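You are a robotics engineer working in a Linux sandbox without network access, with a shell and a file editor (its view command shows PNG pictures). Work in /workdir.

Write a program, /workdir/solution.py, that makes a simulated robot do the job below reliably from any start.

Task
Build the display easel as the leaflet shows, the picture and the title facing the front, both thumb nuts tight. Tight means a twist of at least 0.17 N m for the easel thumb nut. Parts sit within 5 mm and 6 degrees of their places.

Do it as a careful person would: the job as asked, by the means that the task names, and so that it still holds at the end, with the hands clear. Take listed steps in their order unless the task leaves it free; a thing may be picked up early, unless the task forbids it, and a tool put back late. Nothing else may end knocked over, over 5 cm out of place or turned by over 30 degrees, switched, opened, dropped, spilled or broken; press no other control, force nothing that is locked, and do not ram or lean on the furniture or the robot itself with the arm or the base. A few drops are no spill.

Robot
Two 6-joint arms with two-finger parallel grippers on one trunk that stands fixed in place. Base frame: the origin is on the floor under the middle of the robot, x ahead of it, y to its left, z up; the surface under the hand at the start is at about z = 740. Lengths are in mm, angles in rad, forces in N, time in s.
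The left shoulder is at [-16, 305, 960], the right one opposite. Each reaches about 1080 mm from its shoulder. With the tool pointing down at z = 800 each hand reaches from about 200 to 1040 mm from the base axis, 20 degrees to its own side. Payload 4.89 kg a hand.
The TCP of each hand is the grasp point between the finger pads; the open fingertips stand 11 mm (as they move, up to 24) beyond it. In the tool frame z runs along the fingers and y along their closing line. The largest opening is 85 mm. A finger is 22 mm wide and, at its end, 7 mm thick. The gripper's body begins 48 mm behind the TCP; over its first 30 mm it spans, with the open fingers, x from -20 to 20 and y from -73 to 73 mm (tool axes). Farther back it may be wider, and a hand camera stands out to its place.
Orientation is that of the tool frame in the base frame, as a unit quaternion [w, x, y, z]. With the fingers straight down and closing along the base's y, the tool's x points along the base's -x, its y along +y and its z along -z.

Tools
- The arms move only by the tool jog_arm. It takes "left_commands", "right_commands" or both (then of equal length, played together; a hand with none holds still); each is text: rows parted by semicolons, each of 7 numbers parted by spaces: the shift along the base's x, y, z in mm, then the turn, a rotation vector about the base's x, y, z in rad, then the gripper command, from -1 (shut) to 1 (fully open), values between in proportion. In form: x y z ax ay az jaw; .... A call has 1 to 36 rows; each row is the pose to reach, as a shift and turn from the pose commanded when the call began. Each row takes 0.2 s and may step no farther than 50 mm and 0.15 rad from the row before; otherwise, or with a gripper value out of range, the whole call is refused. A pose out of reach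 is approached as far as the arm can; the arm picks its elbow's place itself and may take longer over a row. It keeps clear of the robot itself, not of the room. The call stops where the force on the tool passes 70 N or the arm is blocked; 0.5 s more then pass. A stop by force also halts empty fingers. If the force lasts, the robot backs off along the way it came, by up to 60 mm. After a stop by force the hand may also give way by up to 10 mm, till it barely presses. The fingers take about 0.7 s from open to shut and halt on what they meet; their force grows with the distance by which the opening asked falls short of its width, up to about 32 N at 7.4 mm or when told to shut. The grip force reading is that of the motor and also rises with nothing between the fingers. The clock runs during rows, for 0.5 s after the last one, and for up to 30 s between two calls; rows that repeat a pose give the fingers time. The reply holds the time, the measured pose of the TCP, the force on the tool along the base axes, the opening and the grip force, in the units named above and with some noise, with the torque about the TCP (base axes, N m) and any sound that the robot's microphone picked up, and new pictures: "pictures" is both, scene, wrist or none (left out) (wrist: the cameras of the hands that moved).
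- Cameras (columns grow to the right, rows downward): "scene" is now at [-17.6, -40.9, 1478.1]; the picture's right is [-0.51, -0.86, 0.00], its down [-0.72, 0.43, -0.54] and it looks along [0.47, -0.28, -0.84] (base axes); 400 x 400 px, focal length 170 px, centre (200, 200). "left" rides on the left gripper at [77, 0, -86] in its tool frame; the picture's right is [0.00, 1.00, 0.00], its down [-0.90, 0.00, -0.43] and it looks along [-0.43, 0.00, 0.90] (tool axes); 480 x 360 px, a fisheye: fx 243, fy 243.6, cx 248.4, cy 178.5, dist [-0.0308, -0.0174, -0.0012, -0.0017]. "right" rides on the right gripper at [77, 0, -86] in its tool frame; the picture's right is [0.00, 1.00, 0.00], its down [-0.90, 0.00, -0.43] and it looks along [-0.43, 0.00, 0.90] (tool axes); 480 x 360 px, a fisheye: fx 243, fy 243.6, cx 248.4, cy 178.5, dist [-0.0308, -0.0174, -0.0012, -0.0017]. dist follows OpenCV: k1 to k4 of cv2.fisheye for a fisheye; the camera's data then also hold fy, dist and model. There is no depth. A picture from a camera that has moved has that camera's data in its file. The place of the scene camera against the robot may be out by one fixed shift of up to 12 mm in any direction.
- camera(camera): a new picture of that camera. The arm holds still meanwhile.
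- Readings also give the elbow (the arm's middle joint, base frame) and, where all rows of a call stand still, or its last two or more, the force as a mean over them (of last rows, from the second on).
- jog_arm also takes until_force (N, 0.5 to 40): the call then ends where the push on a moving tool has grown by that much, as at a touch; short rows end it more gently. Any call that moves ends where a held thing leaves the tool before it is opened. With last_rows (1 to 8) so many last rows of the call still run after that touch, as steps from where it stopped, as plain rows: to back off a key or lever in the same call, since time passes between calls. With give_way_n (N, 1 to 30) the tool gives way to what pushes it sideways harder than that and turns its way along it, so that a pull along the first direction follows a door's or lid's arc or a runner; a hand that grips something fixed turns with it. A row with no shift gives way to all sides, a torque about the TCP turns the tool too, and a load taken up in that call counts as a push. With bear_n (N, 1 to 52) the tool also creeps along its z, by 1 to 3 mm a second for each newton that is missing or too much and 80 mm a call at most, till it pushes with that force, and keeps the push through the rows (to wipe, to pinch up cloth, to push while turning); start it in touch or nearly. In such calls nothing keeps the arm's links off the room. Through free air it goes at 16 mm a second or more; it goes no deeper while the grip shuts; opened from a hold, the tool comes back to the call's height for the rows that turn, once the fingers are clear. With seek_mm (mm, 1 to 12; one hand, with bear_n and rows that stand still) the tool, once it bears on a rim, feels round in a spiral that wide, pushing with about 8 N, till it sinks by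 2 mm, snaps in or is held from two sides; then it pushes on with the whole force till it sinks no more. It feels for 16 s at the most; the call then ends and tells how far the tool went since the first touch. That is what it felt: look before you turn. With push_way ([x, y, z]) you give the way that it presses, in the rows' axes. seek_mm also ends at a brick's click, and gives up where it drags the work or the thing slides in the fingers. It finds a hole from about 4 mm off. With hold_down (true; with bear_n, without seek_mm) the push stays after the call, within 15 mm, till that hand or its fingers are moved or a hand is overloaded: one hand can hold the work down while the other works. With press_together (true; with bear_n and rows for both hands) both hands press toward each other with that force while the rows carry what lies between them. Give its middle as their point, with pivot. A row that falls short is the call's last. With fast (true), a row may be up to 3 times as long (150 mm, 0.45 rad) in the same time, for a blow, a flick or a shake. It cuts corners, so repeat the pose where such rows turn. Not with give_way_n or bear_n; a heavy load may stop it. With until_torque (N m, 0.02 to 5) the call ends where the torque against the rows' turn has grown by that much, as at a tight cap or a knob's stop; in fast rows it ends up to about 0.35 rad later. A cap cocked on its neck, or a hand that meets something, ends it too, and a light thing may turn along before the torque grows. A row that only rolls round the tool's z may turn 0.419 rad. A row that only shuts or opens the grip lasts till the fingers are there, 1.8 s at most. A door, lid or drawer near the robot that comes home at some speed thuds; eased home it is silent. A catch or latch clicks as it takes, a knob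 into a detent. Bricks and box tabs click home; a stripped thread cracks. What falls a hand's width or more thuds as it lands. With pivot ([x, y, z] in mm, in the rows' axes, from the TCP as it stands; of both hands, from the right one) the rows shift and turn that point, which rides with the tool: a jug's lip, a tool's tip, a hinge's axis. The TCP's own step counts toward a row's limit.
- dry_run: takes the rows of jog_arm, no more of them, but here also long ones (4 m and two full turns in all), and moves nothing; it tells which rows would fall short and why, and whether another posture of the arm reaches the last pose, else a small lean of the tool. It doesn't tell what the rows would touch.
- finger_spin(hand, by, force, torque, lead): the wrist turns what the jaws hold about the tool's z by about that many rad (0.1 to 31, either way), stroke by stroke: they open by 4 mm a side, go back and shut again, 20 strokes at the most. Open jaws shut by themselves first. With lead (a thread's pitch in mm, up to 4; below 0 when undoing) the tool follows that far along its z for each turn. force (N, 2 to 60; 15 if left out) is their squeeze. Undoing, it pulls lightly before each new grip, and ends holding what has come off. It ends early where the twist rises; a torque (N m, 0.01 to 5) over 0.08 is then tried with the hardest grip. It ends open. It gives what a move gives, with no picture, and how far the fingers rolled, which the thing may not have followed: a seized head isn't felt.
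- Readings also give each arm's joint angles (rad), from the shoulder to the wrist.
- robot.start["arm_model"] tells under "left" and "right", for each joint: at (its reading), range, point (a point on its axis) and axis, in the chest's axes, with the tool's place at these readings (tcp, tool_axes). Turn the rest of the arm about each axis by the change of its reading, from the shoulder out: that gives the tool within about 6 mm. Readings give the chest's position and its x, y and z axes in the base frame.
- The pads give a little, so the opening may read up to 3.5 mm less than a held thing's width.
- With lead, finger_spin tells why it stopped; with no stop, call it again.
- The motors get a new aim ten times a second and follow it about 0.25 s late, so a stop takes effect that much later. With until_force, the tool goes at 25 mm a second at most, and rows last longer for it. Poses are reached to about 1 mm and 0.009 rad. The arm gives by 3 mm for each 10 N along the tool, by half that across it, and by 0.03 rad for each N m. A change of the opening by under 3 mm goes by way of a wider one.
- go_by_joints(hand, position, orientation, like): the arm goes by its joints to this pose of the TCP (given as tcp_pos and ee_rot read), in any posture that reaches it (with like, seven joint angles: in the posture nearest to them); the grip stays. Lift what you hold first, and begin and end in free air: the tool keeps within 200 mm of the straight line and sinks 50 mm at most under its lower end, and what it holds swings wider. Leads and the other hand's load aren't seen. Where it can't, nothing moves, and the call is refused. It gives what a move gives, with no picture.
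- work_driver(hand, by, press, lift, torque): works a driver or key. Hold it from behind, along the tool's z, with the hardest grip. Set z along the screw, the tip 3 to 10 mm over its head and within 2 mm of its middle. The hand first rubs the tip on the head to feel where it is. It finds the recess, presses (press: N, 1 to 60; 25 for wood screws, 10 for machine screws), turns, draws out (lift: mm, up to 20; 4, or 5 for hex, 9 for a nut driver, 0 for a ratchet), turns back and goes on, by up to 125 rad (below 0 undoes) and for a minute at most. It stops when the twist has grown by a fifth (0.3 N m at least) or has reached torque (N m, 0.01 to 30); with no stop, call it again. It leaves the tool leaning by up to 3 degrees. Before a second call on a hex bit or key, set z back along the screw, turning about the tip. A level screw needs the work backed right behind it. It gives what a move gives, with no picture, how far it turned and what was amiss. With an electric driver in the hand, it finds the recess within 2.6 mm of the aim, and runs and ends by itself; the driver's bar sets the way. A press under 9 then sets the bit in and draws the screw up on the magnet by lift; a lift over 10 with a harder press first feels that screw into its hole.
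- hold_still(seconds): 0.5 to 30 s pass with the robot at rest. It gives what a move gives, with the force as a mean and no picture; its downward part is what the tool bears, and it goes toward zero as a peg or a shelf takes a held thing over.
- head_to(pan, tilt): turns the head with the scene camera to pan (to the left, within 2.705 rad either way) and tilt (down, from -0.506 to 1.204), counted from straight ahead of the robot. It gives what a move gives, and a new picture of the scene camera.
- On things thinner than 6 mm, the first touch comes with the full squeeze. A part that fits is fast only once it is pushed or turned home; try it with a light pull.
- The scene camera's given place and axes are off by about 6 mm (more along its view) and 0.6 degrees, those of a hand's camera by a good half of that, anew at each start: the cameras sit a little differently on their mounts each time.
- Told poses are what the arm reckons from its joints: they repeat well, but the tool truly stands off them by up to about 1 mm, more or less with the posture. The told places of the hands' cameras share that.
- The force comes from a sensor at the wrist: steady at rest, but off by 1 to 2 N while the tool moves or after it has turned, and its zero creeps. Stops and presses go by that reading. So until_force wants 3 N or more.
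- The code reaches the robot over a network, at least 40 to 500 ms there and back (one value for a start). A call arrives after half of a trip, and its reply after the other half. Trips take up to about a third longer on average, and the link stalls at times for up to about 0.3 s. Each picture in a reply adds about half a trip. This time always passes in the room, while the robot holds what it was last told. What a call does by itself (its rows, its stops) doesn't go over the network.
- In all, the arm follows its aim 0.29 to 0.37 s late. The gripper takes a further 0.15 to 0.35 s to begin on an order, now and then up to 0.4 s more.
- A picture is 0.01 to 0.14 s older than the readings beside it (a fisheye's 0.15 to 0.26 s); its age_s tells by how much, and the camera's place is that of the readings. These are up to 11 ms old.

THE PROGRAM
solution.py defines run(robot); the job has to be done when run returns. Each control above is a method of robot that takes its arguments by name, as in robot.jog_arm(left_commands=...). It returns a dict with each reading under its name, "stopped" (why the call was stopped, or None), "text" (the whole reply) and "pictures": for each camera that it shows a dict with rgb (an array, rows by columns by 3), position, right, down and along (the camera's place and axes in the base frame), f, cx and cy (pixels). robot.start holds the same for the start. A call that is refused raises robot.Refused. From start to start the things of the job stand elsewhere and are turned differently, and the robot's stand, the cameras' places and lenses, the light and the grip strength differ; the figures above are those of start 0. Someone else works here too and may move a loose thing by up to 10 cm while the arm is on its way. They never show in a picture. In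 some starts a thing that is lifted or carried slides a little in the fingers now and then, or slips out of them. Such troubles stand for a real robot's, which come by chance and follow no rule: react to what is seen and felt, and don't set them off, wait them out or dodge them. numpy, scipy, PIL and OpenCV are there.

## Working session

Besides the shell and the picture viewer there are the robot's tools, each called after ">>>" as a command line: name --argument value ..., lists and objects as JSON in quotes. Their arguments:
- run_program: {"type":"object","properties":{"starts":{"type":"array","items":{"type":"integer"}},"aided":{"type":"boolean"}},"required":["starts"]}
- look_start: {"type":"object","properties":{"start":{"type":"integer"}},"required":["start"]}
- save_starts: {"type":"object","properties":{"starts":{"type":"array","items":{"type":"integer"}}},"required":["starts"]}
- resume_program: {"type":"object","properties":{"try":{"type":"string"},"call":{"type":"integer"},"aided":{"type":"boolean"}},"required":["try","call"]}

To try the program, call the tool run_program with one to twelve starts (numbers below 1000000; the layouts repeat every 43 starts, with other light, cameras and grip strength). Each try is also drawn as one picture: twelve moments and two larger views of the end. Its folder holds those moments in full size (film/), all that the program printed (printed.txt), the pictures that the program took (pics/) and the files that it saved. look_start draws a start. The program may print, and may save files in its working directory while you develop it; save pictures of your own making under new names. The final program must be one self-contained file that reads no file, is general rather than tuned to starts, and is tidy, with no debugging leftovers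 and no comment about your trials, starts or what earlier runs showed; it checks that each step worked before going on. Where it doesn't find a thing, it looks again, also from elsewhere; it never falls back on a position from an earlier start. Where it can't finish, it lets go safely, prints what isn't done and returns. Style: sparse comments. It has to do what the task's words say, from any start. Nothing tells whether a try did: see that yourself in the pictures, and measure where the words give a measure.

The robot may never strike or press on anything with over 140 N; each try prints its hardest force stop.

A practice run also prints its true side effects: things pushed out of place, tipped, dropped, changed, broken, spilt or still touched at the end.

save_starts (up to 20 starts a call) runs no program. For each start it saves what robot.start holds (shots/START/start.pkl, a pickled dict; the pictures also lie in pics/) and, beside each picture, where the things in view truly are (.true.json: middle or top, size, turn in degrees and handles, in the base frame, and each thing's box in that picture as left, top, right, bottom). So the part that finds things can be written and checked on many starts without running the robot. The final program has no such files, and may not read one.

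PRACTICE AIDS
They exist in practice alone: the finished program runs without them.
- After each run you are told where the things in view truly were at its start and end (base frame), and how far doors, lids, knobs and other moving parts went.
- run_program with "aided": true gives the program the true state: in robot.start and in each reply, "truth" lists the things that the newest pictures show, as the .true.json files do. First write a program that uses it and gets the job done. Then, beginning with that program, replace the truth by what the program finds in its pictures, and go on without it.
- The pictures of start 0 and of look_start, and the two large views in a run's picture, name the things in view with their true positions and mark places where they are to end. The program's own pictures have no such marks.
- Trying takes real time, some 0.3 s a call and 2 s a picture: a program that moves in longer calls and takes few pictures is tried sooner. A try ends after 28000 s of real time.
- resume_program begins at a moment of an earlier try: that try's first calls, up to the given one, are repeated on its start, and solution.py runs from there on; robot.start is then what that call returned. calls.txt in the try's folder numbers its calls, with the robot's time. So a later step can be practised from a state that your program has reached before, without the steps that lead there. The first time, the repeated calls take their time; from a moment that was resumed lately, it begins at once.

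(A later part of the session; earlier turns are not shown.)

```bash
cd /workdir; cat src/d_motion.py
```

```text
# ---------------------------------------------------------------- moving

UPPER_ARM, FOREARM, WRIST_SIDE, WRIST_OUT, HAND = 425.0, 392.0, 134.0, 100.0, 242.0
JOINT_RANGE = np.array([[-2.6, -1.3, 0.25, -1.9, 0.3, -3.0], [2.6, 1.9, 2.76, 1.9, 2.84, 3.0]])
WIDE = 85.2


def hand_turn(side, lean):
    """A hand that points down, with its camera to that side and leaning so far toward it (both in degrees)."""
    return turned(side * DEG * Z) @ turned(lean * DEG * Y) @ turned(np.pi * X)


def balls(low, high, radius, margin):
    """Spheres that fill a box, as rows of middle, radius and the gap that each must keep."""
    axes = [np.linspace(a + radius, b - radius, 2 + int((b - a - 2 * radius) / (1.9 * radius)))
            if b - a > 2.2 * radius else [(a + b) / 2] for a, b in zip(low, high)]
    return np.array([(*p, radius + margin) for p in itertools.product(*axes)])


def finger_balls(opening):
    y, z = opening / 2, tip_reach(opening)
    one = np.vstack([balls((-11, y, z - 38), (11, y + 7.5, z), 3.75, 0.5),
                     balls((-7, y + 2, z - 42), (7, y + 13.5, z - 6), 5.75, 0.5),
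                     [(x, y + d, z - h, 0.5) for x in (-11, 11) for d in (0, 7.5) for h in (0, 5, 10, 16)]])
    return np.vstack([one, one * [1, -1, 1, 1]])


def hand_balls(opening):
    y, z = opening / 2, tip_reach(opening)
    knee = gripper_knee(opening)
    links = [((y + 25, z - 51), knee, 7), ((y + 7, z - 46), (13, -77), 11), (knee, (28, -84), 7)]
    one = np.array([(x, *p, 10) for a, b, half in links for p in np.linspace(a, b, 4) for x in (-half, half)])
    rim = [(30 * np.cos(a), 30 * np.sin(a), -108, 11) for a in np.arange(12) * np.pi / 6]
    trunk = [(0, 0, -h, 44) for h in range(135, 270, 32)]
    camera = [(82, -6, -99, 20), (82, 6, -99, 20), (62, 0, -109, 9), (48, 0, -115, 9)]
    return np.vstack([one, one * [1, -1, 1, 1], rim, trunk, camera,
                      balls((-20, -36, -100), (20, 36, -50), 12, 2), balls((-54, -16, -123), (-28, 16, -81), 7, 1)])


def body_balls(body):
    out = np.vstack([balls(low, high, max(4, (high - low).min() / 2), 0.5) for low, high in body.shape.boxes])
    return np.column_stack([put(body.T, out[:, :3]), out[:, 3]])


def gap_to(bodies, middles, radii):
    """The least gap between spheres and bodies; gaps over 40 count as 40."""
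    least = 40.0
    radii = np.broadcast_to(radii, middles.shape[:-1]).ravel()
    middles = middles.reshape(-1, 3)
    for body in bodies:
        near = middles[:, 2] - radii < put(body.T, body.shape.corners)[:, 2].max() + least
        if near.any():
            local = (middles[near] - body.T[:3, 3]) @ body.T[:3, :3]
            for low, high in body.shape.boxes:
                out = np.maximum(low - local, local - high)
                least = min(least, (norm(np.maximum(out, 0)) + np.minimum(out.max(1), 0) - radii[near]).min())
    return least


class Arm:
    """One arm. Its angles here: azimuth, shoulder, elbow, wrist pitch, wrist swing and tool roll."""

    def __init__(self, cell, name):
        self.cell, self.name, self.side = cell, name, 1 if name == "left" else -1
        start = cell.reading
        self.base = np.add(start["chest position"], start["arm_model"][name]["point"][0])
        self.camera = Camera(MOUNT)
        self.aim, self.jaw, self.load, self.unladen = self.tool, 1.0, None, self.force
        self.rest = self.joints(np.array([[0.6 if self.side > 0 else -0.3, -0.5, 1.6, 0, np.pi / 2, 0]]))[-1][0]

    @property
    def tool(self):
        w, x, y, z = self.cell.reading[self.name + "_ee_rot"]
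        return pose(self.cell.reading[self.name + "_tcp_pos"], Rotation.from_quat([x, y, z, w]).as_rotvec())

    @property
    def opening(self):
        return self.cell.reading[self.name + "_grip_width"]

    @property
    def force(self):
        reading = self.cell.reading
        return np.array(reading.get(self.name + "_mean force", reading[self.name + "_ft_force"]))

    @property
    def other(self):
        return next(a for a in self.cell.arms if a is not self)

    def joints(self, q):
        """Elbow, wrist, the normal of the arm's plane, the wrist's axis and the tool poses at the angles q."""
        azimuth, shoulder, elbow, pitch, swing, roll = q.T[..., None]
        out = np.cos(azimuth) * X + np.sin(azimuth) * Y
        inward = self.side * np.cross(out, Z)
        upper, fore, axis, down = (np.sin(a) * out + np.cos(a) * Z
                                   for a in (shoulder, shoulder + elbow, pitch + np.pi / 2, pitch + np.pi))
        knee = self.base + UPPER_ARM * upper
        wrist = knee + FOREARM * fore
        z = np.sin(swing) * down + np.cos(swing) * inward
        x = -np.cos(roll) * axis - np.sin(roll) * np.cross(z, axis)
        T = np.tile(np.eye(4), (len(q), 1, 1))
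        T[:, :3] = np.stack([x, np.cross(z, x), z, wrist + WRIST_SIDE * inward + WRIST_OUT * axis + HAND * z], -1)
        return knee, wrist, inward, axis, T

    def solve(self, poses):
        """The angles for these tool poses."""
        T = np.reshape(poses, (-1, 4, 4))
        x, z = T[:, :3, 0], T[:, :3, 2]
        w = T[:, :3, 3] - HAND * z - self.base
        azimuth = np.arctan2(w[:, 1], w[:, 0]) + self.side * np.arcsin(np.minimum(WRIST_SIDE / norm(w[:, :2]), 1))
        out = np.cos(azimuth)[:, None] * X + np.sin(azimuth)[:, None] * Y
        inward = self.side * np.cross(out, Z)
        axis = self.side * unit(np.cross(inward, z))
        w = w - WRIST_OUT * axis
        far, up = (w * out).sum(1), w[:, 2]
        elbow = np.arccos(np.clip((far ** 2 + up ** 2 - UPPER_ARM ** 2 - FOREARM ** 2) / (2 * UPPER_ARM * FOREARM), -1, 1))
        shoulder = np.arctan2(far, up) - np.arctan2(FOREARM * np.sin(elbow), UPPER_ARM + FOREARM * np.cos(elbow))
        return np.column_stack([azimuth, shoulder, elbow, np.arctan2(-axis[:, 2], (axis * out).sum(1)),
                                np.arccos(np.clip((z * inward).sum(1), -1, 1)),
                                np.arctan2(-(x * np.cross(z, axis)).sum(1), -(x * axis).sum(1))])

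    def link_balls(self, q):
        knee, wrist, inward, axis, _ = self.joints(q)
        base = self.base + 0 * knee
        bones = [(base - 140 * Z, base + 15 * Z, 64, 3), (base + 60 * inward, base + 158 * inward, 62, 3),
                 (base + 138 * inward, knee + 138 * inward, 53, 9), (knee + 27 * inward, knee + 147 * inward, 58, 3),
                 (knee + 7 * inward, wrist + 7 * inward, 41, 10), (wrist - 13 * inward, wrist + 127 * inward, 41, 4),
                 (wrist + WRIST_SIDE * inward - 12 * axis, wrist + WRIST_SIDE * inward + 110 * axis, 41, 4)]
        middles = np.concatenate([np.linspace(a, b, n, axis=1) for a, b, _, n in bones], 1)
        return middles, np.concatenate([[r] * n for _, _, r, n in bones])

    def whole(self, T):
        """Coarse spheres round the links and the hand."""
        middles, radii = self.link_balls(self.solve(T))
        hand = put(np.reshape(T, (-1, 4, 4)), [(0, 0, -200), (0, 0, -140), (0, 0, -70), (0, 0, -15), (82, 0, -99)])
        return np.concatenate([middles, hand], 1), np.r_[radii, 48, 55, 75, 60, 28]

    def gap_to_arm(self, poses, other_at):
        (mine, r1), (theirs, r2) = self.whole(poses), self.other.whole(other_at)
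        return (norm(mine[:, :, None] - theirs[0]) - r1[:, None] - r2).min() - 25

    def clearance(self, poses, opening, ignore=(), load=None, near=(), other_at=None):
        """The least room to spare over these tool poses. The fingers may touch the bodies in near."""
        T = np.reshape(poses, (-1, 4, 4))
        q = self.solve(T)
        if len(q) > 1 and abs(np.diff(q, axis=0)).max() > 2:
            return -999.0
        stretch = UPPER_ARM * np.sin(q[:, 1]) + FOREARM * np.sin(q[:, 1] + q[:, 2])
        least = min(400 * np.minimum(q - JOINT_RANGE[0], JOINT_RANGE[1] - q).min(), stretch.min() - 110)
        if least < -40:
            return least
        things = [b for b in self.cell.obstacles if b not in ignore]
        middles, radii = self.link_balls(q)
        least = min(least, gap_to(things, middles[:, 6:], radii[6:] + 12))
        pieces = [(hand_balls(opening), things), (finger_balls(opening), [b for b in things if b not in near])]
        for piece, bodies in pieces + ([(body_balls(load), pieces[1][1])] if load else []):
            if least > -40:
                least = min(least, gap_to(bodies, put(T, piece[:, :3]), piece[:, 3]))
        if least > -40:
            mine, radii = self.whole(T)
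            own = norm(mine[:, -9:, None] - mine[:, None, :15]) - radii[-9:, None] - radii[:15]
            least = min(least, own.min() - 5, self.gap_to_arm(T, self.other.rest if other_at is None else other_at))
        return least

    def sweep(self, A, B):
        """Tool poses from A to B with all joints turning evenly."""
        q = self.solve([A, B])
        count = 2 + int(max(abs(q[1] - q[0]).max() / 0.08, apart(A, B)[0] / 15))
        return self.joints(np.linspace(q[0], q[1], count))[-1]

    def route(self, A, B, opening, load=None, ignore=(), other_at=None):
        """A free way from A to B, as a list of tool poses, or None."""
        def room(poses):
            return self.clearance(poses, opening, ignore, load, other_at=other_at)

        here, there = min(room(A), 10) - 1, min(room(B), 10) - 1
        if there < -1.5:
            return None
        need = min(here, there)
        front = -self.cell.table.T[:3, 1]
        shifts = [up * Z + out * front for up in (0, 30, 70, 120, 180, 250, 330) for out in (0, 70, 150)]
        ends = [[(norm(s), pose(s) @ T) for s in shifts] for T in (A, B)]
        ways = sorted(itertools.product(range(len(shifts)), repeat=2),
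                      key=lambda w: ends[0][w[0]][0] + ends[1][w[1]][0]
                      + norm(ends[0][w[0]][1][:3, 3] - ends[1][w[1]][1][:3, 3]))
        known = {}
        for way in ways:
            for end, (T, least) in enumerate(((A, here), (B, there))):
                if (end, way[end]) not in known:
                    P = ends[end][way[end]][1]
                    known[end, way[end]] = room(P) if room(lines(T, P)) >= least else -999
            P, Q = ends[0][way[0]][1], ends[1][way[1]][1]
            wanted = need if apart(A, B)[0] < 90 and not any(way) else 8
            if min(known[0, way[0]], known[1, way[1]]) >= wanted:
                across = self.sweep(P, Q)
                if room(across[::4]) >= wanted and room(across) >= wanted:
                    return np.concatenate([lines(A, P), across, lines(Q, B)])
        return None

    def jog(self, poses, **options):
        """One call through these commanded poses."""
        T = np.reshape(poses, (-1, 4, 4))
        rows = np.column_stack([T[:, :3, 3] - self.aim[:3, 3], rotvec(T @ inv(self.aim)), np.full(len(T), self.jaw)])
        text = "; ".join(" ".join(f"{v:.4f}" for v in row) for row in rows)
        reply = self.cell.call("jog_arm", **{self.name + "_commands": text}, **options)
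        short = "out of reach" in reply["text"]
        self.aim = self.tool if reply["stopped"] or short or "bear_n" in options else T[-1]
        if self.load and reply["stopped"] and "force" not in reply["stopped"] and "bear_n" not in options:
            note(self, 'STOP')  #D
            self.cell.call("hold_still", seconds=1)
        if self.load and self.opening < self.load.width - 5:
            lost, self.load = self.load, None
            raise Slip(lost.shape, put(self.tool, lost.middle))
        if short or (reply["stopped"] and not {"until_force", "until_torque", "bear_n"} & set(options)):
            raise Trouble(reply["stopped"] or "a pose was out of reach")
        return reply

    def follow(self, poses, pace, **options):
        """Goes along the poses at about pace mm a row, easing in and out."""
        T = np.concatenate([[self.aim], np.reshape(poses, (-1, 4, 4))])
        effort = np.maximum(norm(np.diff(T[:, :3, 3], axis=0)) / pace,
                            norm(rotvec(T[1:] @ inv(T[:-1]))) / min(0.135, pace / 250)) + 1e-6
        marks = np.r_[0, np.cumsum(effort)]
        steps = np.r_[0.3, 0.7, np.ones(max(0, int(marks[-1]) - 1)), 0.7, 0.3] if marks[-1] > 0.5 else np.ones(1)
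        at = np.interp(np.cumsum(steps) / steps.sum() * marks[-1], marks, np.arange(len(T)))
        index = np.minimum(at.astype(int), len(T) - 2)
        rows = [blend(T[i], T[i + 1], [a - i])[0] for i, a in zip(index, at)]
        rows += [T[-1]] * (3 if "pictures" in options else 1)
        pieces = np.array_split(rows, 1 + (len(rows) - 1) // 22)
        for piece in pieces[:-1]:
            self.jog(piece)
        return self.jog(pieces[-1], **options)

    def go(self, target, opening=None, **options):
        """Goes to the pose by a free way; with an opening, the empty fingers take it on the way."""
        way = self.route(self.tool, target, max(self.opening, opening or 0), self.load)
        if way is None:
            raise Trouble(f"no free way for the {self.name} arm")
        if self.gap_to_arm(way, self.other.tool) < 25 and apart(self.other.tool, self.other.rest)[0] > 20:
            self.other.park()
        if opening is not None:
            self.jaw = min(1.0, opening / 42.5 - 1)
        return self.follow(way[1:], 32 if self.load else 46, **options)

    def park(self):
        way = self.route(self.tool, self.rest, self.opening, self.load, other_at=self.other.tool)
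        if way is None:
            raise Trouble(f"the {self.name} arm cannot get out of the way")
        self.follow(way[1:], 46)

    def set_opening(self, opening, **options):
        self.jaw = min(1.0, opening / 42.5 - 1)
        self.jog([self.aim] * 3, **options)

    def settle(self, target):
        """Trims the aim till the tool stands at the target, as nearly as its joints allow."""
        for _ in range(3):
            shift, turn = apart(self.tool, target)
            if shift < 0.7 and turn < 0.008:
                return
            self.jog(blend(self.aim, target @ inv(self.tool) @ self.aim, [1 - 0.3 / max(shift, 1)] * 2))

    def reach(self, shift, force, pace=3.0, **options):
        """Moves straight till it is there or meets something; returns how much of the way is left."""
        start, length, self.unladen = self.tool[:3, 3], norm(shift), self.force
        count = int(np.clip(length / pace + 1, 2, 35))
        self.jog(blend(self.aim, pose(shift) @ self.aim, np.arange(1, count + 1) / count), until_force=force, **options)
        return length - (self.tool[:3, 3] - start) @ unit(shift)

    def view(self):
        """The newest picture of this hand."""
        view = View(self.cell.reading["pictures"][self.name], self.camera, self.opening)
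        view.tool[:3, 3] = self.tool[:3, 3]
        return view

    def look_from(self, target, opening=None):
        self.go(target, opening, pictures="wrist")
        return self.view()
```

```bash
cd /workdir; cat src/e_find.py src/f_cell.py
```

```text
# ---------------------------------------------------------------- finding things

TABLE_HEIGHT = 740.0


def calibrate(camera, views):
    """Finds how the camera sits on the hand from where it sees the open gripper."""
    plain = [View(v.data, Camera(MOUNT)) for v in views]
    gripper = Body(GRIPPER, MOUNT @ inv(camera.mount), held=True)
    slack = [6, 6, 6, 0.006, 0.006, 0.006]
    if camera.mount is MOUNT:
        search(gripper, plain[:1], {0: (7, 1), 1: (7, 1), 2: (13.5, 1.5)}, slack, pivot=MOUNT)
    fit(gripper, plain, slack, pivot=MOUNT, reaches=(3, 2, 2))
    camera.mount = inv(gripper.T) @ MOUNT


def true_up(views, bodies, others):
    """Adjusts the hand cameras' mounts and the poses of level bodies together, till all views agree."""
    cameras = list(dict.fromkeys(v.camera for v in views))
    gripper = Body(GRIPPER, np.eye(4), held=True)
    slack = np.r_[[5, 5, 5, 0.007, 0.007, 0.007] * len(cameras), [5, 5, 0.1] * len(bodies), [0.5] * 3 * len(views), 2]
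    columns = np.split(np.arange(len(slack)), np.cumsum([6] * len(cameras) + [3] * (len(bodies) + len(views))))
    at, total = dict(zip(cameras + bodies + views, columns)), np.zeros(len(slack))
    for reach in (4, 3, 2, 2, 2):
        H, g = np.diag(slack ** -2.0), -total / slack ** 2
        for view, body in itertools.product(views, bodies + [gripper]):
            o = Outline(body, view, () if body.held else others)
            if not len(o.points):
                continue
            o.find_edges(reach)
            w = o.weights * o.sharp / (1 + (o.misses() / (0.3 * reach)) ** 2) ** 1.5
            J = np.zeros((len(w), len(slack)))
            J[:, at[view.camera]] = -o.lever(view.eye)
            if not body.held:
                J[:, at[body]], J[:, at[view]] = o.lever(pose(body.middle))[:, [0, 1, 5]], -o.gradient
                J[:, -1] = o.gradient[:, 2]
            H, g = H + J.T @ (J * w[:, None]), g + J.T @ (w * o.misses())
        step = np.linalg.solve(H, g)
        total += step
        for camera in cameras:
            camera.mount = camera.mount @ nudge(step[at[camera]])
        for body in bodies:
            body.T = pose([*step[at[body]][:2], step[-1]]) @ about(body.middle, step[at[body]] * Z) @ body.T
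        for view in views:
            view.tool = pose(step[at[view]]) @ view.tool


def from_above(view, plane, half, step):
    """The view as a map of a plane, with where the map is valid. Rows run along y and columns along x."""
    x, y = np.meshgrid(*[np.arange(-h, h + step / 2, step) for h in half])
    points = put(plane, np.stack([x, y, 0 * x], -1))
    uv = view.project(points).astype(np.float32)
    colours = cv2.remap(cv2.GaussianBlur(view.colours, (0, 0), 0.6), uv[..., 0], uv[..., 1], cv2.INTER_LINEAR)
    return colours, view.clear[view.pixels(uv)], points


def coolness(colours):
    return np.log((colours[..., 2] + 6) / (colours[..., 0] + 6))


def bluest(views, poses, blue, other):
    """The pose at which the points in blue best show the table's colour, and their mates in other do not."""
    score = 0
    for view in views:
        tint = np.clip(1.5 - abs(coolness(cv2.blur(view.colours, (3, 3))) - coolness(200 * BLUE)) / 0.2, 0, 1)
        a, b = (view.pixels(view.project(put(poses, points))) for points in (blue, other))
        score = score + ((tint[a] - tint[b]) * view.clear[a] * view.clear[b]).sum(1)
    return poses[score.argmax()]


def scatter(x, y, yaw):
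    """All level poses on a grid; each argument is (how far, step)."""
    grid = np.array(list(itertools.product(*[np.arange(-far, far + by / 2, by) for far, by in (x, y, yaw)])))
    return pose(grid * [1, 1, 0], grid * Z)


def find_table(views):
    """The table top: x runs to the wall at its right, y away from the robot. Also balances the cameras' colours."""
    plane, step = pose((600, 0, TABLE_HEIGHT)), 10
    votes = 0
    for view in views:
        colours, valid, points = from_above(view, plane, (1100, 1200), step)
        cool = coolness(colours)
        votes = votes + valid * np.where(cool > np.percentile(cool[valid], 95) - 0.2, 1.0, -0.3)
    best = -np.inf, None
    x, y = np.meshgrid(*[np.arange(-56, 57) * step] * 2)
    for yaw in np.arange(-180, 0, 3) * DEG:
        out = np.maximum(abs(x * np.cos(yaw) + y * np.sin(yaw)) - TABLE.high[0],
                         abs(y * np.cos(yaw) - x * np.sin(yaw)) - TABLE.high[1])
        score = cv2.filter2D(votes, -1, np.select([out < -50, out < 0, out < 50], [0.5, 1.0, -1.0]))
        if score.max() > best[0]:
            best = score.max(), pose(points[np.unravel_index(score.argmax(), score.shape)], yaw * Z)
    for view in views:
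        colours, valid, _ = from_above(view, best[1], TABLE.high[:2] - [100, 20], 6)
        cool = coolness(colours[valid])
        if len(cool) > 200:
            view.camera.gain = BLUE / unit(np.median(colours[valid][cool > np.percentile(cool, 90) - 0.2], 0))
    rim = TABLE.samples[::3, :3]
    out = 16 * np.cross(TABLE.samples[::3, 3:6], Z)
    table = Body(TABLE, bluest(views, best[1] @ scatter((140, 10), (60, 10), (3 * DEG, DEG)), rim - out, rim + out))
    return search(table, views[1:], {0: (24, 4), 1: (24, 4), 5: (3 * DEG, DEG)}, [10, 10, 0, 0, 0, 0.05])


def find_leaflet(table, views):
    """The sheet that leans at the back of the table; its origin is the middle of its lower edge."""
    lean = turned(LEAFLET_LEAN * X)
    low = LEAFLET.samples[LEAFLET.samples[:, 1] < 90]
    rim, out = put(lean, low[:, :3]), put(lean, 8 * np.cross(low[:, 3:6], Z))
    poses = table.T @ pose((0, 105, 0)) @ scatter((170, 10), (70, 7), (12 * DEG, 2 * DEG))
    leaflet = Body(LEAFLET, bluest(views, poses, rim + out, rim - out) @ lean)
    return search(leaflet, views, {0: (8, 2), 1: (8, 2), 5: (2 * DEG, DEG)}, [10, 10, 0, 0, 0, 0.05], pivot=inv(lean))


# A hue is log(red / green) and log(blue / green), then how far each may be out.
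DARK_WOOD, LIGHT_WOOD, BRASS = (0.21, -0.14, 0.12, 0.11), (0.14, -0.27, 0.11, 0.12), (0.11, -0.6, 0.16, 0.22)
HUES = {PLINTH: DARK_WOOD, PICTURE: (-0.14, 0.11, 0.07, 0.07), LEDGE: LIGHT_WOOD, POST: LIGHT_WOOD,
        CLAMP: (-0.35, -0.04, 0.12, 0.1), RAIL: DARK_WOOD, TITLE: BRASS, NUT: BRASS,
        PEG: (-0.02, 0.04, 0.12, 0.11), WASHER: (-0.1, 0.06, 0.08, 0.07)}
# The ways a part can lie, as turns in degrees; the usual one first.
LIES = {PLINTH: [(0, 0, 0)], PICTURE: [(0, 0, 0), (90, 0, 0)], POST: [(-90, 0, 0), (0, 90, 0)],
        LEDGE: [(0, 0, 0), (90, 0, 0), (180, 0, 0)], CLAMP: [(0, 0, 0), (90, 0, 0), (180, 0, 0)],
        RAIL: [(0, 0, 0), (90, 0, 0)], TITLE: [(0, 0, 0), (-90, 0, 0), (130.6, 0, 0)],
        NUT: [(0, 0, 0), (90, 0, 0)], PEG: [(0, 0, 0), (0, 90, 0)], WASHER: [(0, 0, 0)]}
LOPSIDED = PLINTH, POST, TITLE


def shows(view, hue):
    """How well each pixel has the hue."""
    red, green, blue = np.moveaxis(np.log(cv2.GaussianBlur(view.colours, (0, 0), 1.0) + 6), -1, 0)
    out = ((red - green - hue[0]) / hue[2]) ** 2 + ((np.maximum(blue - green, -0.6) - hue[1]) / hue[3]) ** 2
    return (1 / (1 + out ** 2)).astype(np.float32)


def has_hue(body, view):
    low, high = body.shape.boxes[0]
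    inside = low + (high - low) * list(itertools.product((0.25, 0.42, 0.58, 0.75), repeat=3))
    at = view.pixels(view.project(put(body.place(view), inside)))
    return (shows(view, HUES[body.shape])[at] - 0.2) @ view.clear[at] >= 0


def uncovered(view, bodies):
    """The clear pixels that show none of the bodies."""
    mask = view.clear.astype(np.uint8)
    for body in bodies:
        for low, high in body.shape.boxes:
            cuts = [itertools.pairwise(np.linspace(a, b, 2 + int((b - a) / 60))) for a, b in zip(low, high)]
            blocks = [list(itertools.product(*block)) for block in itertools.product(*cuts)]
            for uv in view.project(put(body.place(view), blocks)):
                if np.ptp(uv, axis=0).max() < 400:
                    cv2.fillConvexPoly(mask, cv2.convexHull(np.round(uv).astype(np.int32)), 0)
    return mask


def level_pivot(body):
    return inv(body.T) @ pose(body.middle)


def level_slack(body, height=0.3):
    return [3, 3, height, 0, 0, 0 if body.shape in (WASHER, NUT) and abs(body.T[2, 2]) > 0.9 else 0.1]


def candidates(shape, lie, maps, table, plinth, count):
    """Poses at which the part, lying that way, would cover a patch of its own hue."""
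    step = 2.5
    T = turned(np.multiply(lie, DEG)) @ pose(-shape.middle)
    outline = put(T, shape.samples[:, :3])
    T = raised(T, 6 * (shape is PICTURE and not any(lie)) - outline[:, 2].min())
    x, y = np.meshgrid(*[np.arange(-h, h, step) for h in TABLE.high[:2]])
    floor = put(table.T, np.stack([x, y, 0 * x], -1))
    if plinth:
        floor[(abs(put(inv(plinth.T), floor)[..., :2]) < PLINTH.high[:2]).all(2), 2] += PLINTH.high[2]
    votes, weights = 0, 0.02
    for view, hue, valid in maps:
        top = floor + 0.9 * np.ptp(outline[:, 2]) * Z + (15 if shape is PICTURE and not any(lie) else 0) * Z
        at, sight = view.pixels(view.project(top.astype(np.float32))), view.eye[:3, 3] - top
        weight = valid[at] * (sight[..., 2] / norm(sight)) ** 4
        votes, weights = votes + weight * hue[at], weights + weight
    chart, scores = (votes / weights).astype(np.float32), []
    radius = int(norm(outline[:, :2]).max() / step) + 6
    yaws = [0] if shape in (WASHER, NUT) and not any(lie) else np.arange(0, 360 if shape is PEG else 180, 4 if radius > 30 else 12)
    for yaw in yaws:
        mask = np.zeros((2 * radius + 1,) * 2, np.uint8)
        for block in put(turned(yaw * DEG * Z) @ T, shape.corners).reshape(-1, 8, 3)[:1 + (shape is PEG)]:
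            cv2.fillConvexPoly(mask, cv2.convexHull(np.round(block[:, :2] / step * 0.97 + radius).astype(np.int32)), 1)
        ring = cv2.dilate(mask, np.ones((7, 7), np.uint8)) - mask
        scores.append(cv2.filter2D(chart, -1, mask / mask.sum() - 0.8 * ring / ring.sum(), borderType=cv2.BORDER_CONSTANT))
    score, turn, found = np.max(scores, 0), np.argmax(scores, 0), []
    while len(found) < count and score.max() > 0.2:
        at = np.unravel_index(score.argmax(), score.shape)
        found.append((score[at], pose(floor[at], (heading(table.T) + yaws[turn[at]] * DEG) * Z) @ T))
        local = put(inv(found[-1][1]), floor * [1, 1, 0] + (floor[at][2] + 3) * Z)
        score[((local > shape.low - 8) & (local < shape.high + 8)).all(2)] = 0
    return found


def faces_back(picture, views):
    """Whether the views show the picture's wooden back on its front side."""
    x, z = np.meshgrid(np.linspace(-55, 55, 9), np.linspace(25, 90, 6))
    votes = 0
    for view in views:
        eye = put(inv(picture.place(view)), view.eye[:3, 3])
        face = np.stack([x, 8 * np.sign(eye[1]) + 0 * x, z], -1)
        at = view.pixels(view.project(put(picture.place(view), face)))
        weight = np.sign(eye[1]) * max(0, abs(eye[1]) - 20) / norm(eye - PICTURE.middle) ** 3
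        votes += weight * (view.clear[at] * (shows(view, LIGHT_WOOD)[at] - 0.35)).sum()
    return votes < 0


def find(shape, count, views, table, known, plinth=None, tumbled=False):
    """Up to count parts of this shape that the views show besides the known bodies, the surest first."""
    cover = [b for b in known if b is not plinth or shape is RAIL]
    maps = [(v, shows(v, HUES[shape]), uncovered(v, cover)) for v in views]
    trials = []
    for lie in LIES[shape][:None if tumbled else 1]:
        for colour, T in candidates(shape, lie, maps, table, plinth, count + (6 if shape is WASHER else 2)):
            middle = put(T, np.mean(shape.boxes[0], 0))
            near = sorted((v for v, _, valid in maps if valid[v.pixels(v.project(put(T, shape.corners)))].any()),
                          key=lambda v: norm(v.eye[:3, 3] - middle))[:5]
            for flip in (0, np.pi) if shape in LOPSIDED or lie[0] == 90 else (0,):
                body = Body(shape, about(middle, flip * Z) @ T)
                slack = level_slack(body)
                swing = 3 / norm(shape.high - shape.middle)
                search(body, near, {0: (10, 2), 1: (10, 2), 5: (2 * swing * (slack[5] > 0), swing)}, slack, known,
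                       pivot=level_pivot(body), tries=2)
                body.colour = colour
                TRIALS.append(body)  #D
                if body.seen > 6 and body.match > 0.42 and body.match + 0.5 * colour > 0.72:
                    usual = lie == LIES[shape][0]
                    trials.append((body.quality + 0.5 * colour + 0.05 * np.log(body.seen) + 0.03 * usual, body))
    found = []
    for _, body in sorted(trials, key=lambda t: -t[0]):
        spheres = body_balls(body)
        if len(found) < count and gap_to([b for b in known + found if b.shape is not STAND], spheres[:, :3], spheres[:, 3]) > -4:
            if shape is PICTURE and faces_back(body, views):
                body.T = body.T @ turned(np.pi * Z)
            found.append(body)
    return found
TRIALS = []  #D

# ---------------------------------------------------------------- the workplace

ROOM = Shape("wall and bench", 1).box((388, -2000, -740), (900, 2000, 2000)).box((-900, 295, -740), (900, 1500, 215))
ROOM.box((-100, 340, 0), (900, 1500, 420))
TRUNK = Shape("robot's trunk", 1).box((-135, -570, 0), (162, 570, 800)).box((-150, -60, 0), (-40, 60, 1650))
TRUNK.box((-150, -100, 1400), (30, 100, 1650))


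class Cell:
    """The robot, and what is known of the things round it."""

    def __init__(self, robot):
        self.robot, self.reading = robot, robot.start
        self.arms = [Arm(self, "right"), Arm(self, "left")]
        self.fixed, self.loose, self.built = [], [], []
        self.table = self.leaflet = self.plinth = self.site = None
        self.fallen, self.surveys = set(), 0

    @property
    def obstacles(self):
        return self.fixed + self.loose + self.built

    def call(self, name, **arguments):
        try:
            self.reading = getattr(self.robot, name)(**arguments)
        except self.robot.Refused as refusal:
            raise Trouble(f"{name} was refused: {refusal}")
        return self.reading

    def under(self, part):
        """What the part rests on."""
        foot = put(part.T, part.shape.corners)[:, 2].min()
        below = np.array([[*part.middle[:2], foot - 2]])
        return [self.table] + [b for b in self.loose + self.built if b is not part and gap_to([b], below, 0) < 0]

    def furnish(self, table, leaflet):
        self.table, self.leaflet = table, leaflet
        self.fixed = [table, leaflet, Body(ROOM, table.T), Body(TRUNK, np.eye(4))]

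    def get_bearings(self):
        views = [View(self.reading["pictures"]["scene"], Camera(np.eye(4)))] + [arm.view() for arm in self.arms]
        for view in views[1:]:
            calibrate(view.camera, [view])
        table = find_table(views)
        self.furnish(table, find_leaflet(table, views))
        self.loose = [Body(Shape("anything", 1).box((-390, -300, 0), (390, 300, 120)), table.T)]
        views = views[1:] + self.overview()
        for arm in self.arms:
            calibrate(arm.camera, [v for v in views if v.camera is arm.camera])
        slack = [10, 10, 0, 0, 0, 0.05]
        search(table, views, {0: (24, 3), 1: (9, 3), 5: (DEG, DEG / 2)}, slack, [self.leaflet])
        self.furnish(table, fit(self.leaflet, views, slack, pivot=turned(-LEAFLET_LEAN * X)))
        self.take_stock(views)
        true_up(views, [b for b in self.loose + self.built if b.shape is not STAND], self.loose + self.built)
        self.take_stock(views)

    def look_at(self, point, distances, leans=(0, 15, 30), front=None):
        """A picture of the point, as nearly from the first distance and lean as an arm can take it."""
        options = []
        front = heading(self.table.T if front is None else front) / DEG - 90
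        for arm, far, lean, side in itertools.product(self.arms, distances, leans, (0, 30, -30, 60, -60, 90, -90)):
            T = pose(point) @ hand_turn(front + side, lean) @ pose(-MOUNT[:3, 3] - far * Z)
            cost = apart(arm.tool, T)[0] / 5 + abs(side) + 4 * abs(lean - leans[0]) + abs(far - distances[0])
            options.append((cost + 150 * bool(arm.load), arm, T, arm.opening if arm.load else WIDE))
        for _, arm, T, opening in sorted(options, key=lambda o: o[0]):
            if arm.clearance(T, opening, load=arm.load) > 15 and arm.route(arm.tool, T, opening, arm.load) is not None:
                return arm.look_from(T, None if arm.load else WIDE)
        raise Trouble("no arm can look there")

    def overview(self):
        spots = (220, -50), (220, -230), (-20, -230), (-20, -50), (-250, -50), (-250, -230)
        self.surveys += 1
        shift = (0, 0, 0) if self.surveys % 2 else (25, 70, -40)
        views = []
        for x, y in spots:
            with contextlib.suppress(Trouble):
                views.append(self.look_at(put(self.table.T, np.add((x, y, 0), shift)), (320, 380, 440)))
        return views

    def take_stock(self, views):
        """Finds every part that is neither built in nor held."""
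        if len(self.built) < 2:
            self.built = find(PLINTH, 1, views, self.table, [self.leaflet]) or self.built
            self.plinth = self.built[0] if self.built else None
        used = self.built + [arm.load for arm in self.arms if arm.load]
        self.loose = [b for b in self.loose if b.shape is STAND]
        for shape, count in KIT.items():
            count -= sum(b.shape is shape for b in used)
            known = [self.leaflet] + used + (self.loose if shape is not PICTURE else [])
            if count > 0:
                for part in find(shape, count, views, self.table, known, self.plinth, shape in self.fallen):
                    self.add(part)
        log('stock', stock(self))  #D

    def add(self, part):
        if part.shape is PICTURE and part.T[2, 2] > 0.9:
            self.loose = [b for b in self.loose if b.shape is not STAND] + [Body(STAND, part.T @ pose(-6 * Z))]
        self.loose.append(part)

    def shift_easel(self, T):
        change = T @ inv(self.plinth.T)
        for body in self.built:
            body.T = change @ body.T

    def see_easel(self, views, load=None):
        """Moves all that is built to where the views show the plinth."""
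        others = self.built[1:] + self.loose + ([load] if load else [])
        seen = refit(Body(PLINTH, self.site), views, {0: (6, 2), 1: (6, 2)}, [1.5, 1.5, 0.1, 0, 0, 0.005], others)
        log(' plinth', (inv(self.site) @ seen.T)[:3, 3], '%.2f %.2f %.0f' % (heading(inv(self.site) @ seen.T) / DEG, seen.match, seen.seen), err(self, seen))  #D
        if seen.seen > 40 and (seen.match < 0.4 or apart(seen.T, self.site)[0] > 4.5):
            self.site = None
            raise Trouble("the plinth is not where it was")
        if seen.seen > 40:
            self.shift_easel(seen.T)

    def find_easel(self):
        """Measures where the plinth stands from two sides."""
        views = [self.look_at(put(self.plinth.T, (x, 0, 30)), (300, 360, 420), (30, 15, 40, 0)) for x in (70, -70)]
        others = self.built[1:] + self.loose
        seen = refit(self.plinth, views, {0: (8, 2), 1: (8, 2), 5: (3 * DEG, DEG)}, [3, 3, 0, 0, 0, 0.03], others)
        if seen.match < 0.5:
            seen = next(iter(find(PLINTH, 1, views, self.table, [self.leaflet])), None)
            if seen is None:
                raise Trouble("the plinth is not to be seen")
        log('site %.2f %.0f' % (seen.match, seen.seen), err(self, seen))  #D
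        self.shift_easel(seen.T)
        self.site = seen.T
```

```bash
cd /workdir; cat src/g_plan.py src/h_hand.py
```

```text
# ---------------------------------------------------------------- planning

HOVER = 55.0
SPARE = 50.0  # the cost of a grip that only serves a part which has rolled over


class Grip:
    """A way to hold a part: T is the tool's pose in the part's frame, with the fingertips at tip."""

    def __init__(self, tip, side, lean, width, cost=0.0):
        self.T = pose(tip) @ hand_turn(side, lean) @ pose(-tip_reach(width) * Z)
        self.width, self.cost = width, cost


def corner_drop(lean):
    """How far the lower corner of a leaning fingertip is below its middle."""
    return 11 * abs(np.sin(lean * DEG))


PLINTH.grips = [Grip((0, 14.5, 26.8), side, 0, 81) for side in (0, 180)]
POST.grips = [Grip(put(turned(side * DEG * Z), (corner_drop(90 - lean) - 6.5, 0, 100)), side, lean, 16,
                   abs(lean - 55) / 5 + SPARE * (side != -90))
              for side in (-90, 0, 180) for lean in (45, 52, 60, 68, 76)]
PEG.grips = [Grip((0, -10.5, 1.2 + corner_drop(lean)), -90, lean, 20, lean - 26) for lean in (26, 33)]
LEDGE.grips = [Grip((-23.5 * s, 0, 2), 90 - 90 * s, 0, 44) for s in (1, -1)]
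PICTURE.grips = [Grip((16 * s, 0, 76), 90 - 90 * s, 0, 16) for s in (1, -1)]
CLAMP.grips = [Grip((0, 0, 2), side, 0, 30) for side in (0, 180)]
RAIL.grips = [Grip((0, 0, 1.5), side, 0, 24) for side in (0, 180)]
WASHER.grips = [Grip((0, 0, 0.8), side, 0, 22, abs(side + 90) / 10) for side in (-90, -45, -135)]
NUT.grips = [Grip((0, 0, 2), side, 0, 24.5, abs(side + 90) / 10) for side in (-90, -45, -135)]
TITLE.grips = [Grip((0, 2, RECESS_DEPTH + 1.5 + corner_drop(lean)), -90, lean, 64, lean - 16) for lean in (16, 24)]
for _shape, _axis, _count in ((POST, Z, 2), (PEG, Y, 2), (LEDGE, Z, 2), (CLAMP, Z, 2), (RAIL, Z, 2),
                              (WASHER, Z, 12), (NUT, Z, 12)):
    _shape.likenesses = [about(_shape.middle, 2 * np.pi * k / _count * _axis) for k in range(_count)]


class Step:
    """Fitting one part. In the plinth's frame: its seat, the stroke that takes it there, and the hand's way out."""

    def __init__(self, name, shape, seat, stroke, way_out):
        self.name, self.shape, self.seat = name, shape, pose(seat)
        self.travel, self.way, self.way_out = norm(stroke), unit(stroke), np.array(way_out, float)


def leaflet_steps():
    def pair(shape, y, z, *rest):
        return [Step(f"{side} {shape.name}", shape, (x, y, z), *rest) for side, x in (("right", SPAN), ("left", -SPAN))]

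    def single(shape, y, z, *rest):
        return [Step(shape.name, shape, (0, y, z), *rest)]

    foot = PLINTH.high[2] - SOCKET_DEPTH
    shoulder, tip, peg = foot + SHOULDER, foot + STUD_TIP, foot + SLOT - 4.5
    ledge = peg + 9.2
    picture = ledge + LEDGE.high[2] - GROOVE_DEPTH
    clamp = picture + PICTURE.high[2] - CLAMP_GROOVE_DEPTH
    washer = shoulder + RAIL.high[2]
    nut = washer + WASHER.high[2]
    return (pair(POST, POST_Y, foot, -SOCKET_DEPTH * Z, (0, -20, 22))
            + pair(PEG, POST_Y - 8, peg, 28 * Y, (0, -15, 30))
            + single(LEDGE, POST_Y, ledge, (ledge - tip) * Z, (0, 0, 190))
            + single(PICTURE, POST_Y, picture, -GROOVE_DEPTH * Z, (0, 0, 50))
            + single(CLAMP, POST_Y, clamp, (clamp - tip) * Z, (0, 0, 50))
            + single(RAIL, POST_Y, shoulder, (shoulder - tip) * Z, (0, 0, 40))
            + pair(WASHER, POST_Y, washer, (washer - tip) * Z, (0, 0, 35))
            + pair(NUT, POST_Y, nut, (nut - tip) * Z, (0, 0, 35))
            + single(TITLE, RECESS_Y, PLINTH.high[2] - RECESS_DEPTH, -RECESS_DEPTH * Z, (0, -20, 35)))


class Hold:
    """One arm with one grip on a part; hand is the tool's pose in the frame of the part as it lies."""

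    def __init__(self, arm, grip, hand, opening, cost):
        self.arm, self.grip, self.hand, self.opening, self.cost = arm, grip, hand, opening, cost
        self.held = hand


def crowding(room):
    return 0.6 * max(0.0, 12 - room)


def hold_for(arm, part, T, grip, likeness=np.eye(4), need=1.5):
    """How the arm would take the part, lying at T, with this grip; None if there is no room."""
    hand = likeness @ grip.T
    at = T @ hand
    if at[2, 2] > -0.6 or abs(at[2, 1]) > 0.2:
        return None
    poses = [at, raised(at, 20), raised(at, HOVER)]
    for play, cost in ((20, 0), (12, 2), (7, 6)):
        opening = min(WIDE, grip.width + play)
        room = arm.clearance(poses, opening, ignore=[part], near=arm.cell.under(part))
        if room > need:
            return Hold(arm, grip, hand, opening, grip.cost + cost + crowding(room) + abs(arm.solve(at)[0, 5]))
        if room < need - 8:
            break
    return None


def stroke_room(arm, step, plinth, grip_pose, width):
    start, end, out = (plinth @ pose(shift) @ step.seat @ grip_pose
                       for shift in (-(step.travel + 35) * step.way, 0 * Z, step.way_out))
    room = arm.clearance(lines(start, end, out), width + 16, ignore=arm.cell.built[:1 if step.shape is POST else None])
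    if step.shape is NUT:
        hand = hand_balls(width + 16)
        spun = end @ turned(np.arange(12)[:, None] * np.pi / 6 * Z)
        room = min(room, gap_to(arm.cell.fixed, put(spun, hand[:, :3]), hand[:, 3] + 5))
    return room


def seatings(cell, step, plinth):
    """The arms and grips with which the step's part can be put in, each with a cost."""
    for arm, grip in itertools.product(cell.arms, step.shape.grips):
        room = stroke_room(arm, step, plinth, grip.T, grip.width)
        if room > 3:
            yield arm, grip, crowding(room) + abs(arm.solve(plinth @ step.seat @ grip.T)[0, 5])


def direct_holds(part, T, seats, need=1.5):
    """The holds on the part, lying at T, that suit one of the seatings."""
    for (arm, grip, cost), likeness in itertools.product(seats, part.shape.likenesses):
        hold = hold_for(arm, part, T, grip, likeness, need)
        if hold:
            hold.cost += cost + norm(arm.tool[:3, 3] - T[:3, 3]) / 200
            hold.held = grip.T
            yield hold


def resting(part):
    """A frame on the part, under its main box with z up and x along it; and that box's size in this frame."""
    low, high = (NUT.low, NUT.high) if part.shape is NUT else part.shape.boxes[0]
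    up = abs(part.T[2, :3]).argmax()
    along, across = sorted({0, 1, 2} - {up}, key=lambda i: part.shape.low[i] - part.shape.high[i])
    z = np.sign(part.T[2, up]) * np.eye(3)[up]
    return frame((low + high - z * (high - low)) / 2, np.eye(3)[along], z), (high - low)[[along, across, up]]


def plain_holds(cell, part):
    """Ways to lift the part just to set it down elsewhere."""
    level, (length, width, height) = resting(part)
    turns = part.shape.likenesses[:6] if part.shape in (WASHER, NUT) and abs(part.T[2, 2]) > 0.9 else [np.eye(4)]
    grips = [Grip((x, 0, max(1.0, height - 22) + corner_drop(lean)), side, lean, width, abs(lean) / 4 + abs(x) / 8)
             for x in ((0, 45, -45, 80, -80) if length > 150 else (0,)) for side in (0, 180)
             for lean in (0, 12, -12, 26, -26) if abs(lean) < 3 * height]
    if part.shape is PLINTH:
        level, grips = np.eye(4), PLINTH.grips
    holds = [hold_for(arm, part, part.T, grip, turn @ level) for arm in cell.arms for grip in grips for turn in turns]
    return [h for h in holds if h and h.grip.width < WIDE - 3]


def slides(cell, part):
    """Ways to press the fingertips on the part to slide it over the table."""
    level, (length, _, height) = resting(part)
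    opening, sides = (70, (90, -90)) if length > 100 else (4, range(0, 360, 45))
    found = []
    spots = (0, 55, -55) if length > 200 else (0,)
    for arm, x, side, lean in itertools.product(cell.arms, spots, sides, (18, -18, 30, -30, 42, -42)):
        corner = 11 * np.sign(lean) * hand_turn(side, lean)[:3, 0]
        grip = Grip(x * X + height * Z - corner, side, lean, opening)
        at = part.T @ level @ grip.T
        room = arm.clearance([at, raised(at, HOVER)], opening, ignore=[part], near=cell.under(part))
        if room > 3:
            found.append(Hold(arm, None, level @ grip.T, opening, 25 + abs(lean) / 4 + abs(x) / 5 + 2 * crowding(room)))
    return found


def is_free(cell, part, T, gap):
    """Whether the part would lie on the table at T, that far from all else."""
    corners = put(inv(cell.table.T) @ T, part.shape.corners)
    if (abs(corners[..., :2]) > TABLE.high[:2] - 2 * gap).any():
        return False
    spheres = body_balls(Body(part.shape, np.eye(4)))
    others = [b for b in cell.obstacles if b is not part and b is not cell.table]
    return gap_to(others, put(T, spheres[:, :3]), spheres[:, 3]) > gap


def free_places(cell, part):
    """Poses at which the part could lie on the table, the nearest first."""
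    sink = put(part.T, part.shape.corners)[:, 2].min() - TABLE_HEIGHT
    moves = np.array(list(itertools.product(range(-600, 601, 25), range(-425, 426, 25),
                                            range(-180, 180, 60 if part.shape in (WASHER, NUT) else 20))))
    moves = moves[(abs(moves[:, :2] + put(inv(cell.table.T), part.middle)[:2]) < TABLE.high[:2] - 40).all(1)]
    effort = norm(moves[:, :2]) + abs(moves[:, 2]) * (0.8 if norm(part.shape.high) > 90 else 0.3)
    for x, y, yaw in moves[effort.argsort()[:4000]]:
        T = pose(cell.table.T[:3, :3] @ (x, y, -sink * (sink > 4))) @ about(part.middle, yaw * DEG * Z) @ part.T
        if is_free(cell, part, T, 4 if part.shape is PLINTH else 10):
            yield T


def better_place(cell, part, suits):
    """A hold, and the nearest pose that suits to which it can bring the part; or None."""
    holds = []
    for group in (plain_holds(cell, part), slides(cell, part) if part.shape not in (PLINTH, PICTURE) else []):
        for arm in cell.arms:
            holds += sorted((h for h in group if h.arm is arm), key=lambda h: h.cost)[:5]
    holds.sort(key=lambda h: h.cost)
    for T in free_places(cell, part) if holds else ():
        can_slide = (not holds[-1].grip and apart(part.T, T)[1] < 0.9 and part.T[2, 3] - T[2, 3] < 1
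                     and is_free(cell, part, lines(part.T, T), -4))
        if (holds[0].grip or can_slide) and suits(T):
            for hold in (h for h in holds if h.grip or can_slide):
                at = T @ hold.hand
                poses = [at, raised(at, HOVER)] if hold.grip else lines(part.T @ hold.hand, at, raised(at, HOVER))
                if hold.arm.clearance(poses, hold.opening, ignore=[part], near=[cell.table]) > 2.5:
                    return hold, T
    return None

# ---------------------------------------------------------------- handling

class Load(Body):
    """A part in the fingers; source is where it was taken from."""

    def __init__(self, shape, T, arm, grip):
        super().__init__(shape, T, held=True)
        self.width, self.source, self.grip, self.tries = arm.opening, arm.tool @ T, grip, 0
        self.look = as_seen(self, arm.view(), arm.cell.built[1:])


def confirm(cell, part, view):
    """Trims the pose of a loose part from close by; it may have been moved since it was last seen."""
    shape, others = part.shape, [b for b in cell.loose + cell.built if b is not part]
    middle = put(part.T, np.mean(shape.boxes[0], 0))
    trials = [Body(shape, about(middle, flip * Z) @ part.T) for flip in ((0, np.pi) if shape in LOPSIDED else (0,))]
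    trials = [refit(t, [view], {0: (6, 1.5), 1: (6, 1.5)}, level_slack(part), others, level_pivot(t), 0.02)
              for t in trials]
    seen = trials[-1] if trials[-1].quality > trials[0].quality + 0.04 else trials[0]
    log('confirm #%d' % len(LOG), shape.name, seen.middle - part.middle, '%.2f %.0f q' % (seen.match, seen.seen), *['%.2f' % t.quality for t in trials], err(cell, seen))  #D
    if seen.match > 0.5 and has_hue(seen, view):
        part.T = seen.T
        if seen is trials[0]:
            return
    else:
        known = [cell.leaflet] + [b for b in others if b.shape is not STAND or shape is not PICTURE]
        found = find(shape, 1, [view], cell.table, known, None if shape is PLINTH else cell.plinth, shape in cell.fallen)
        if shape is PLINTH:
            part.T = found[0].T if found else part.T
        else:
            cell.loose.remove(part)
            for moved in found:
                cell.add(moved)
    raise Trouble(f"the {shape.name} is not as it was")


def see_load(arm, view):
    """Follows the held part, which may have slid down in the fingers or swung between them."""
    load, others = arm.load, arm.cell.built[1:]
    pivot = inv(load.T) @ frame(15 * Z, X, Z - view.tool[2, :3] * [1, 0, 1])
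    swing = min(0.06, 2.5 / norm(load.shape.high - load.shape.middle))
    same = fit(Body(load.look, load.T, True), [view], [0.2, 0.2, 0.5, 0.002, 0.15 * swing, 0.002], others,
               pivot=pivot, reaches=(3, 2, 2))
    trials = [same] + [search(Body(load.look, load.T, True), [view], {0: (far, 1.5), 2: (12, 1), 4: (turn, swing)},
                              [0.5, 0.2, 2, 0.002, 0.15 * swing, 0.002], others, pivot=pivot)
                       for far, turn in ((0, 0), (3, 0.25)) if same.quality < 0.8 and same.seen > 25]
    moves = [apart(t.T @ pivot, same.T @ pivot) for t in trials]
    merits = [t.quality + 0.08 * (t is same) - 0.008 * shift - 0.6 * turn for t, (shift, turn) in zip(trials, moves)]
    best = trials[np.argmax(merits)]
    HELD.append((len(LOG), arm.name, load.shape.name, load.T, load.first))  #D
    D = inv(load.T @ pivot) @ best.T @ pivot  #D
    if best.match > 0.5:
        load.T = best.T
    load.match = best.match  #D
    if best is not same or norm(D[:3, 3]) > .6 or norm(rotvec(D)) > .012 or best.match <= .5: log(' inhand #%d' % len(LOG), 'SLID' * (best is not same), D[:3, 3], '%.1f s%.0f q' % (rotvec(D)[1] / DEG, same.seen), *['%.2f' % t.quality for t in trials], err(arm.cell, Body(load.shape, arm.tool @ load.T)))  #D


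def grasp(cell, part, hold, way_out):
    """Goes the last of the way to the part and shuts the fingers on it."""
    arm, at = hold.arm, part.T @ hold.hand
    arm.settle(pose(way_out) @ at)
    fault = "met something on the way to" if arm.reach(-way_out, 6) > 2.5 else None
    if not fault:
        arm.set_opening(0, pictures="wrist")
        note(arm, 'shut')  #D
        seen = refit(part, [arm.view()], {0: (max(part.shape.high - part.shape.middle), 1.5)}, [2, 2, 0.3, 0, 0, 0.02],
                     cell.loose + cell.built, resting(part)[0], 0.15)
        if not -3.6 < arm.opening - hold.grip.width < 2 or apart(seen.T, part.T)[0] > 6:
            log(' missed', seen.middle - part.middle, seen.quality)  #D
            arm.set_opening(max(hold.opening, arm.opening + 8))
            fault = "missed"
    if fault:
        arm.follow([pose(way_out) @ at, raised(pose(way_out) @ at, 30)], 16)
        raise Trouble(f"the fingers {fault} the {part.shape.name}")
    arm.load = Load(part.shape, pose((inv(arm.tool) @ at)[:3, 3] * [1, 0, 1]) @ inv(hold.held), arm, hold.grip)
    arm.load.first = len(LOG), arm.load.T  #D


def pick(cell, part, hold):
    arm = hold.arm
    confirm(cell, part, arm.look_from(raised(part.T @ hold.hand, HOVER), hold.opening))
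    drop = min(resting(part)[1][2], 24) + 5
    arm.follow([raised(part.T @ hold.hand, drop)], 16)
    grasp(cell, part, hold, drop * Z)
    (cell.built if part.shape is PLINTH else cell.loose).remove(part)
    arm.follow([raised(arm.aim, 35)], 12, pictures="wrist")
    see_load(arm, arm.view())


def let_go(arm, play, way_out, **options):
    arm.aim, arm.load = arm.tool, None
    arm.set_opening(arm.opening + play)
    arm.follow([pose(way_out) @ arm.aim], 14, **options)


def set_down(cell, arm, T, play=12):
    part = Body(arm.load.shape, T)
    see_load(arm, arm.look_from(raised(T, 35) @ inv(arm.load.T)))
    arm.follow([raised(T, 22) @ inv(arm.load.T)], 12)
    if arm.reach(-23 * Z, 5, 2) > 9:
        arm.follow([raised(arm.aim, 25)], 12)
        raise Trouble(f"something lies where the {part.shape.name} was to be set down")
    note(arm, 'down')  #D
    if part.shape is PLINTH:
        cell.plinth, cell.built, cell.site = part, [part], None
    else:
        cell.add(part)
    let_go(arm, play, HOVER * Z)


def put_back(cell, arm):
    """Lays the held part on the table, as near as can be to where it came from."""
    for T in free_places(cell, Body(arm.load.shape, arm.load.source)):
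        at = T @ inv(arm.load.T)
        if arm.clearance([at, raised(at, HOVER)], min(WIDE, arm.opening + 8), near=[cell.table]) > 2:
            return set_down(cell, arm, T, 8)
    raise Trouble(f"there is no room to lay the {arm.load.shape.name} down")


def slide(cell, part, hold, T):
    arm = hold.arm
    confirm(cell, part, arm.look_from(raised(part.T @ hold.hand, HOVER), hold.opening))
    arm.follow([raised(part.T @ hold.hand, 8)], 16)
    arm.reach(-16 * Z, 5, 1.5)
    note(arm, 'touch')  #D
    end = T @ inv(part.T) @ arm.aim
    count = int(np.clip(apart(arm.aim, end)[0] / 6, 12, 34))
    arm.jog(blend(arm.aim, end, np.r_[0, np.linspace(0, 1, count)]), bear_n=max(1.0, arm.unladen[2] + 6),
            push_way=[0, 0, -1])
    note(arm, 'slid')  #D
    part.T = T
    arm.follow([raised(arm.aim, HOVER)], 16)


def rearrange(cell, part, suits):
    """Brings the part to a pose that suits, or else clears another part out of the way to one."""
    def distance(shape, T):
        return norm(needed[:, None, :3] - body_balls(Body(shape, T))[:, :3]).min()

    plan = better_place(cell, part, suits)
    if plan is None:
        everything = cell.loose
        others = [b for b in everything if b is not part and b.shape not in (PICTURE, STAND)]
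        cell.loose = [b for b in everything if b not in others]
        wish = better_place(cell, part, suits)
        cell.loose = everything
        needed = np.vstack([body_balls(part), body_balls(Body(part.shape, wish[1] if wish else part.T))])
        for part in sorted(others, key=lambda b: distance(b.shape, b.T)):
            if distance(part.shape, part.T) < 100:
                plan = better_place(cell, part, lambda T: distance(part.shape, T) > 110)
                if plan:
                    break
    if plan is None:
        return False
    hold, T = plan
    log('rearrange', part.shape.name, hold.arm.name, 'carry' if hold.grip else 'slide', put(T, part.shape.middle) - part.middle, rotvec(T @ inv(part.T)) / DEG)  #D
    if hold.grip:
        pick(cell, part, hold)
        set_down(cell, hold.arm, T, hold.opening - hold.grip.width)
    else:
        slide(cell, part, hold, T)
    return True


def look_for_fallen(cell, shape, point):
    cell.fallen.add(shape)
    views = [cell.look_at([*point[:2], TABLE_HEIGHT], (320, 380, 440), leans) for leans in ((0, 15), (35, 25, 15))]
    for part in find(shape, 1, views, cell.table, [cell.leaflet] + cell.loose + cell.built, cell.plinth, True):
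        log('fallen', part.middle, part.T[2, :3], err(cell, part))  #D
        cell.add(part)
```

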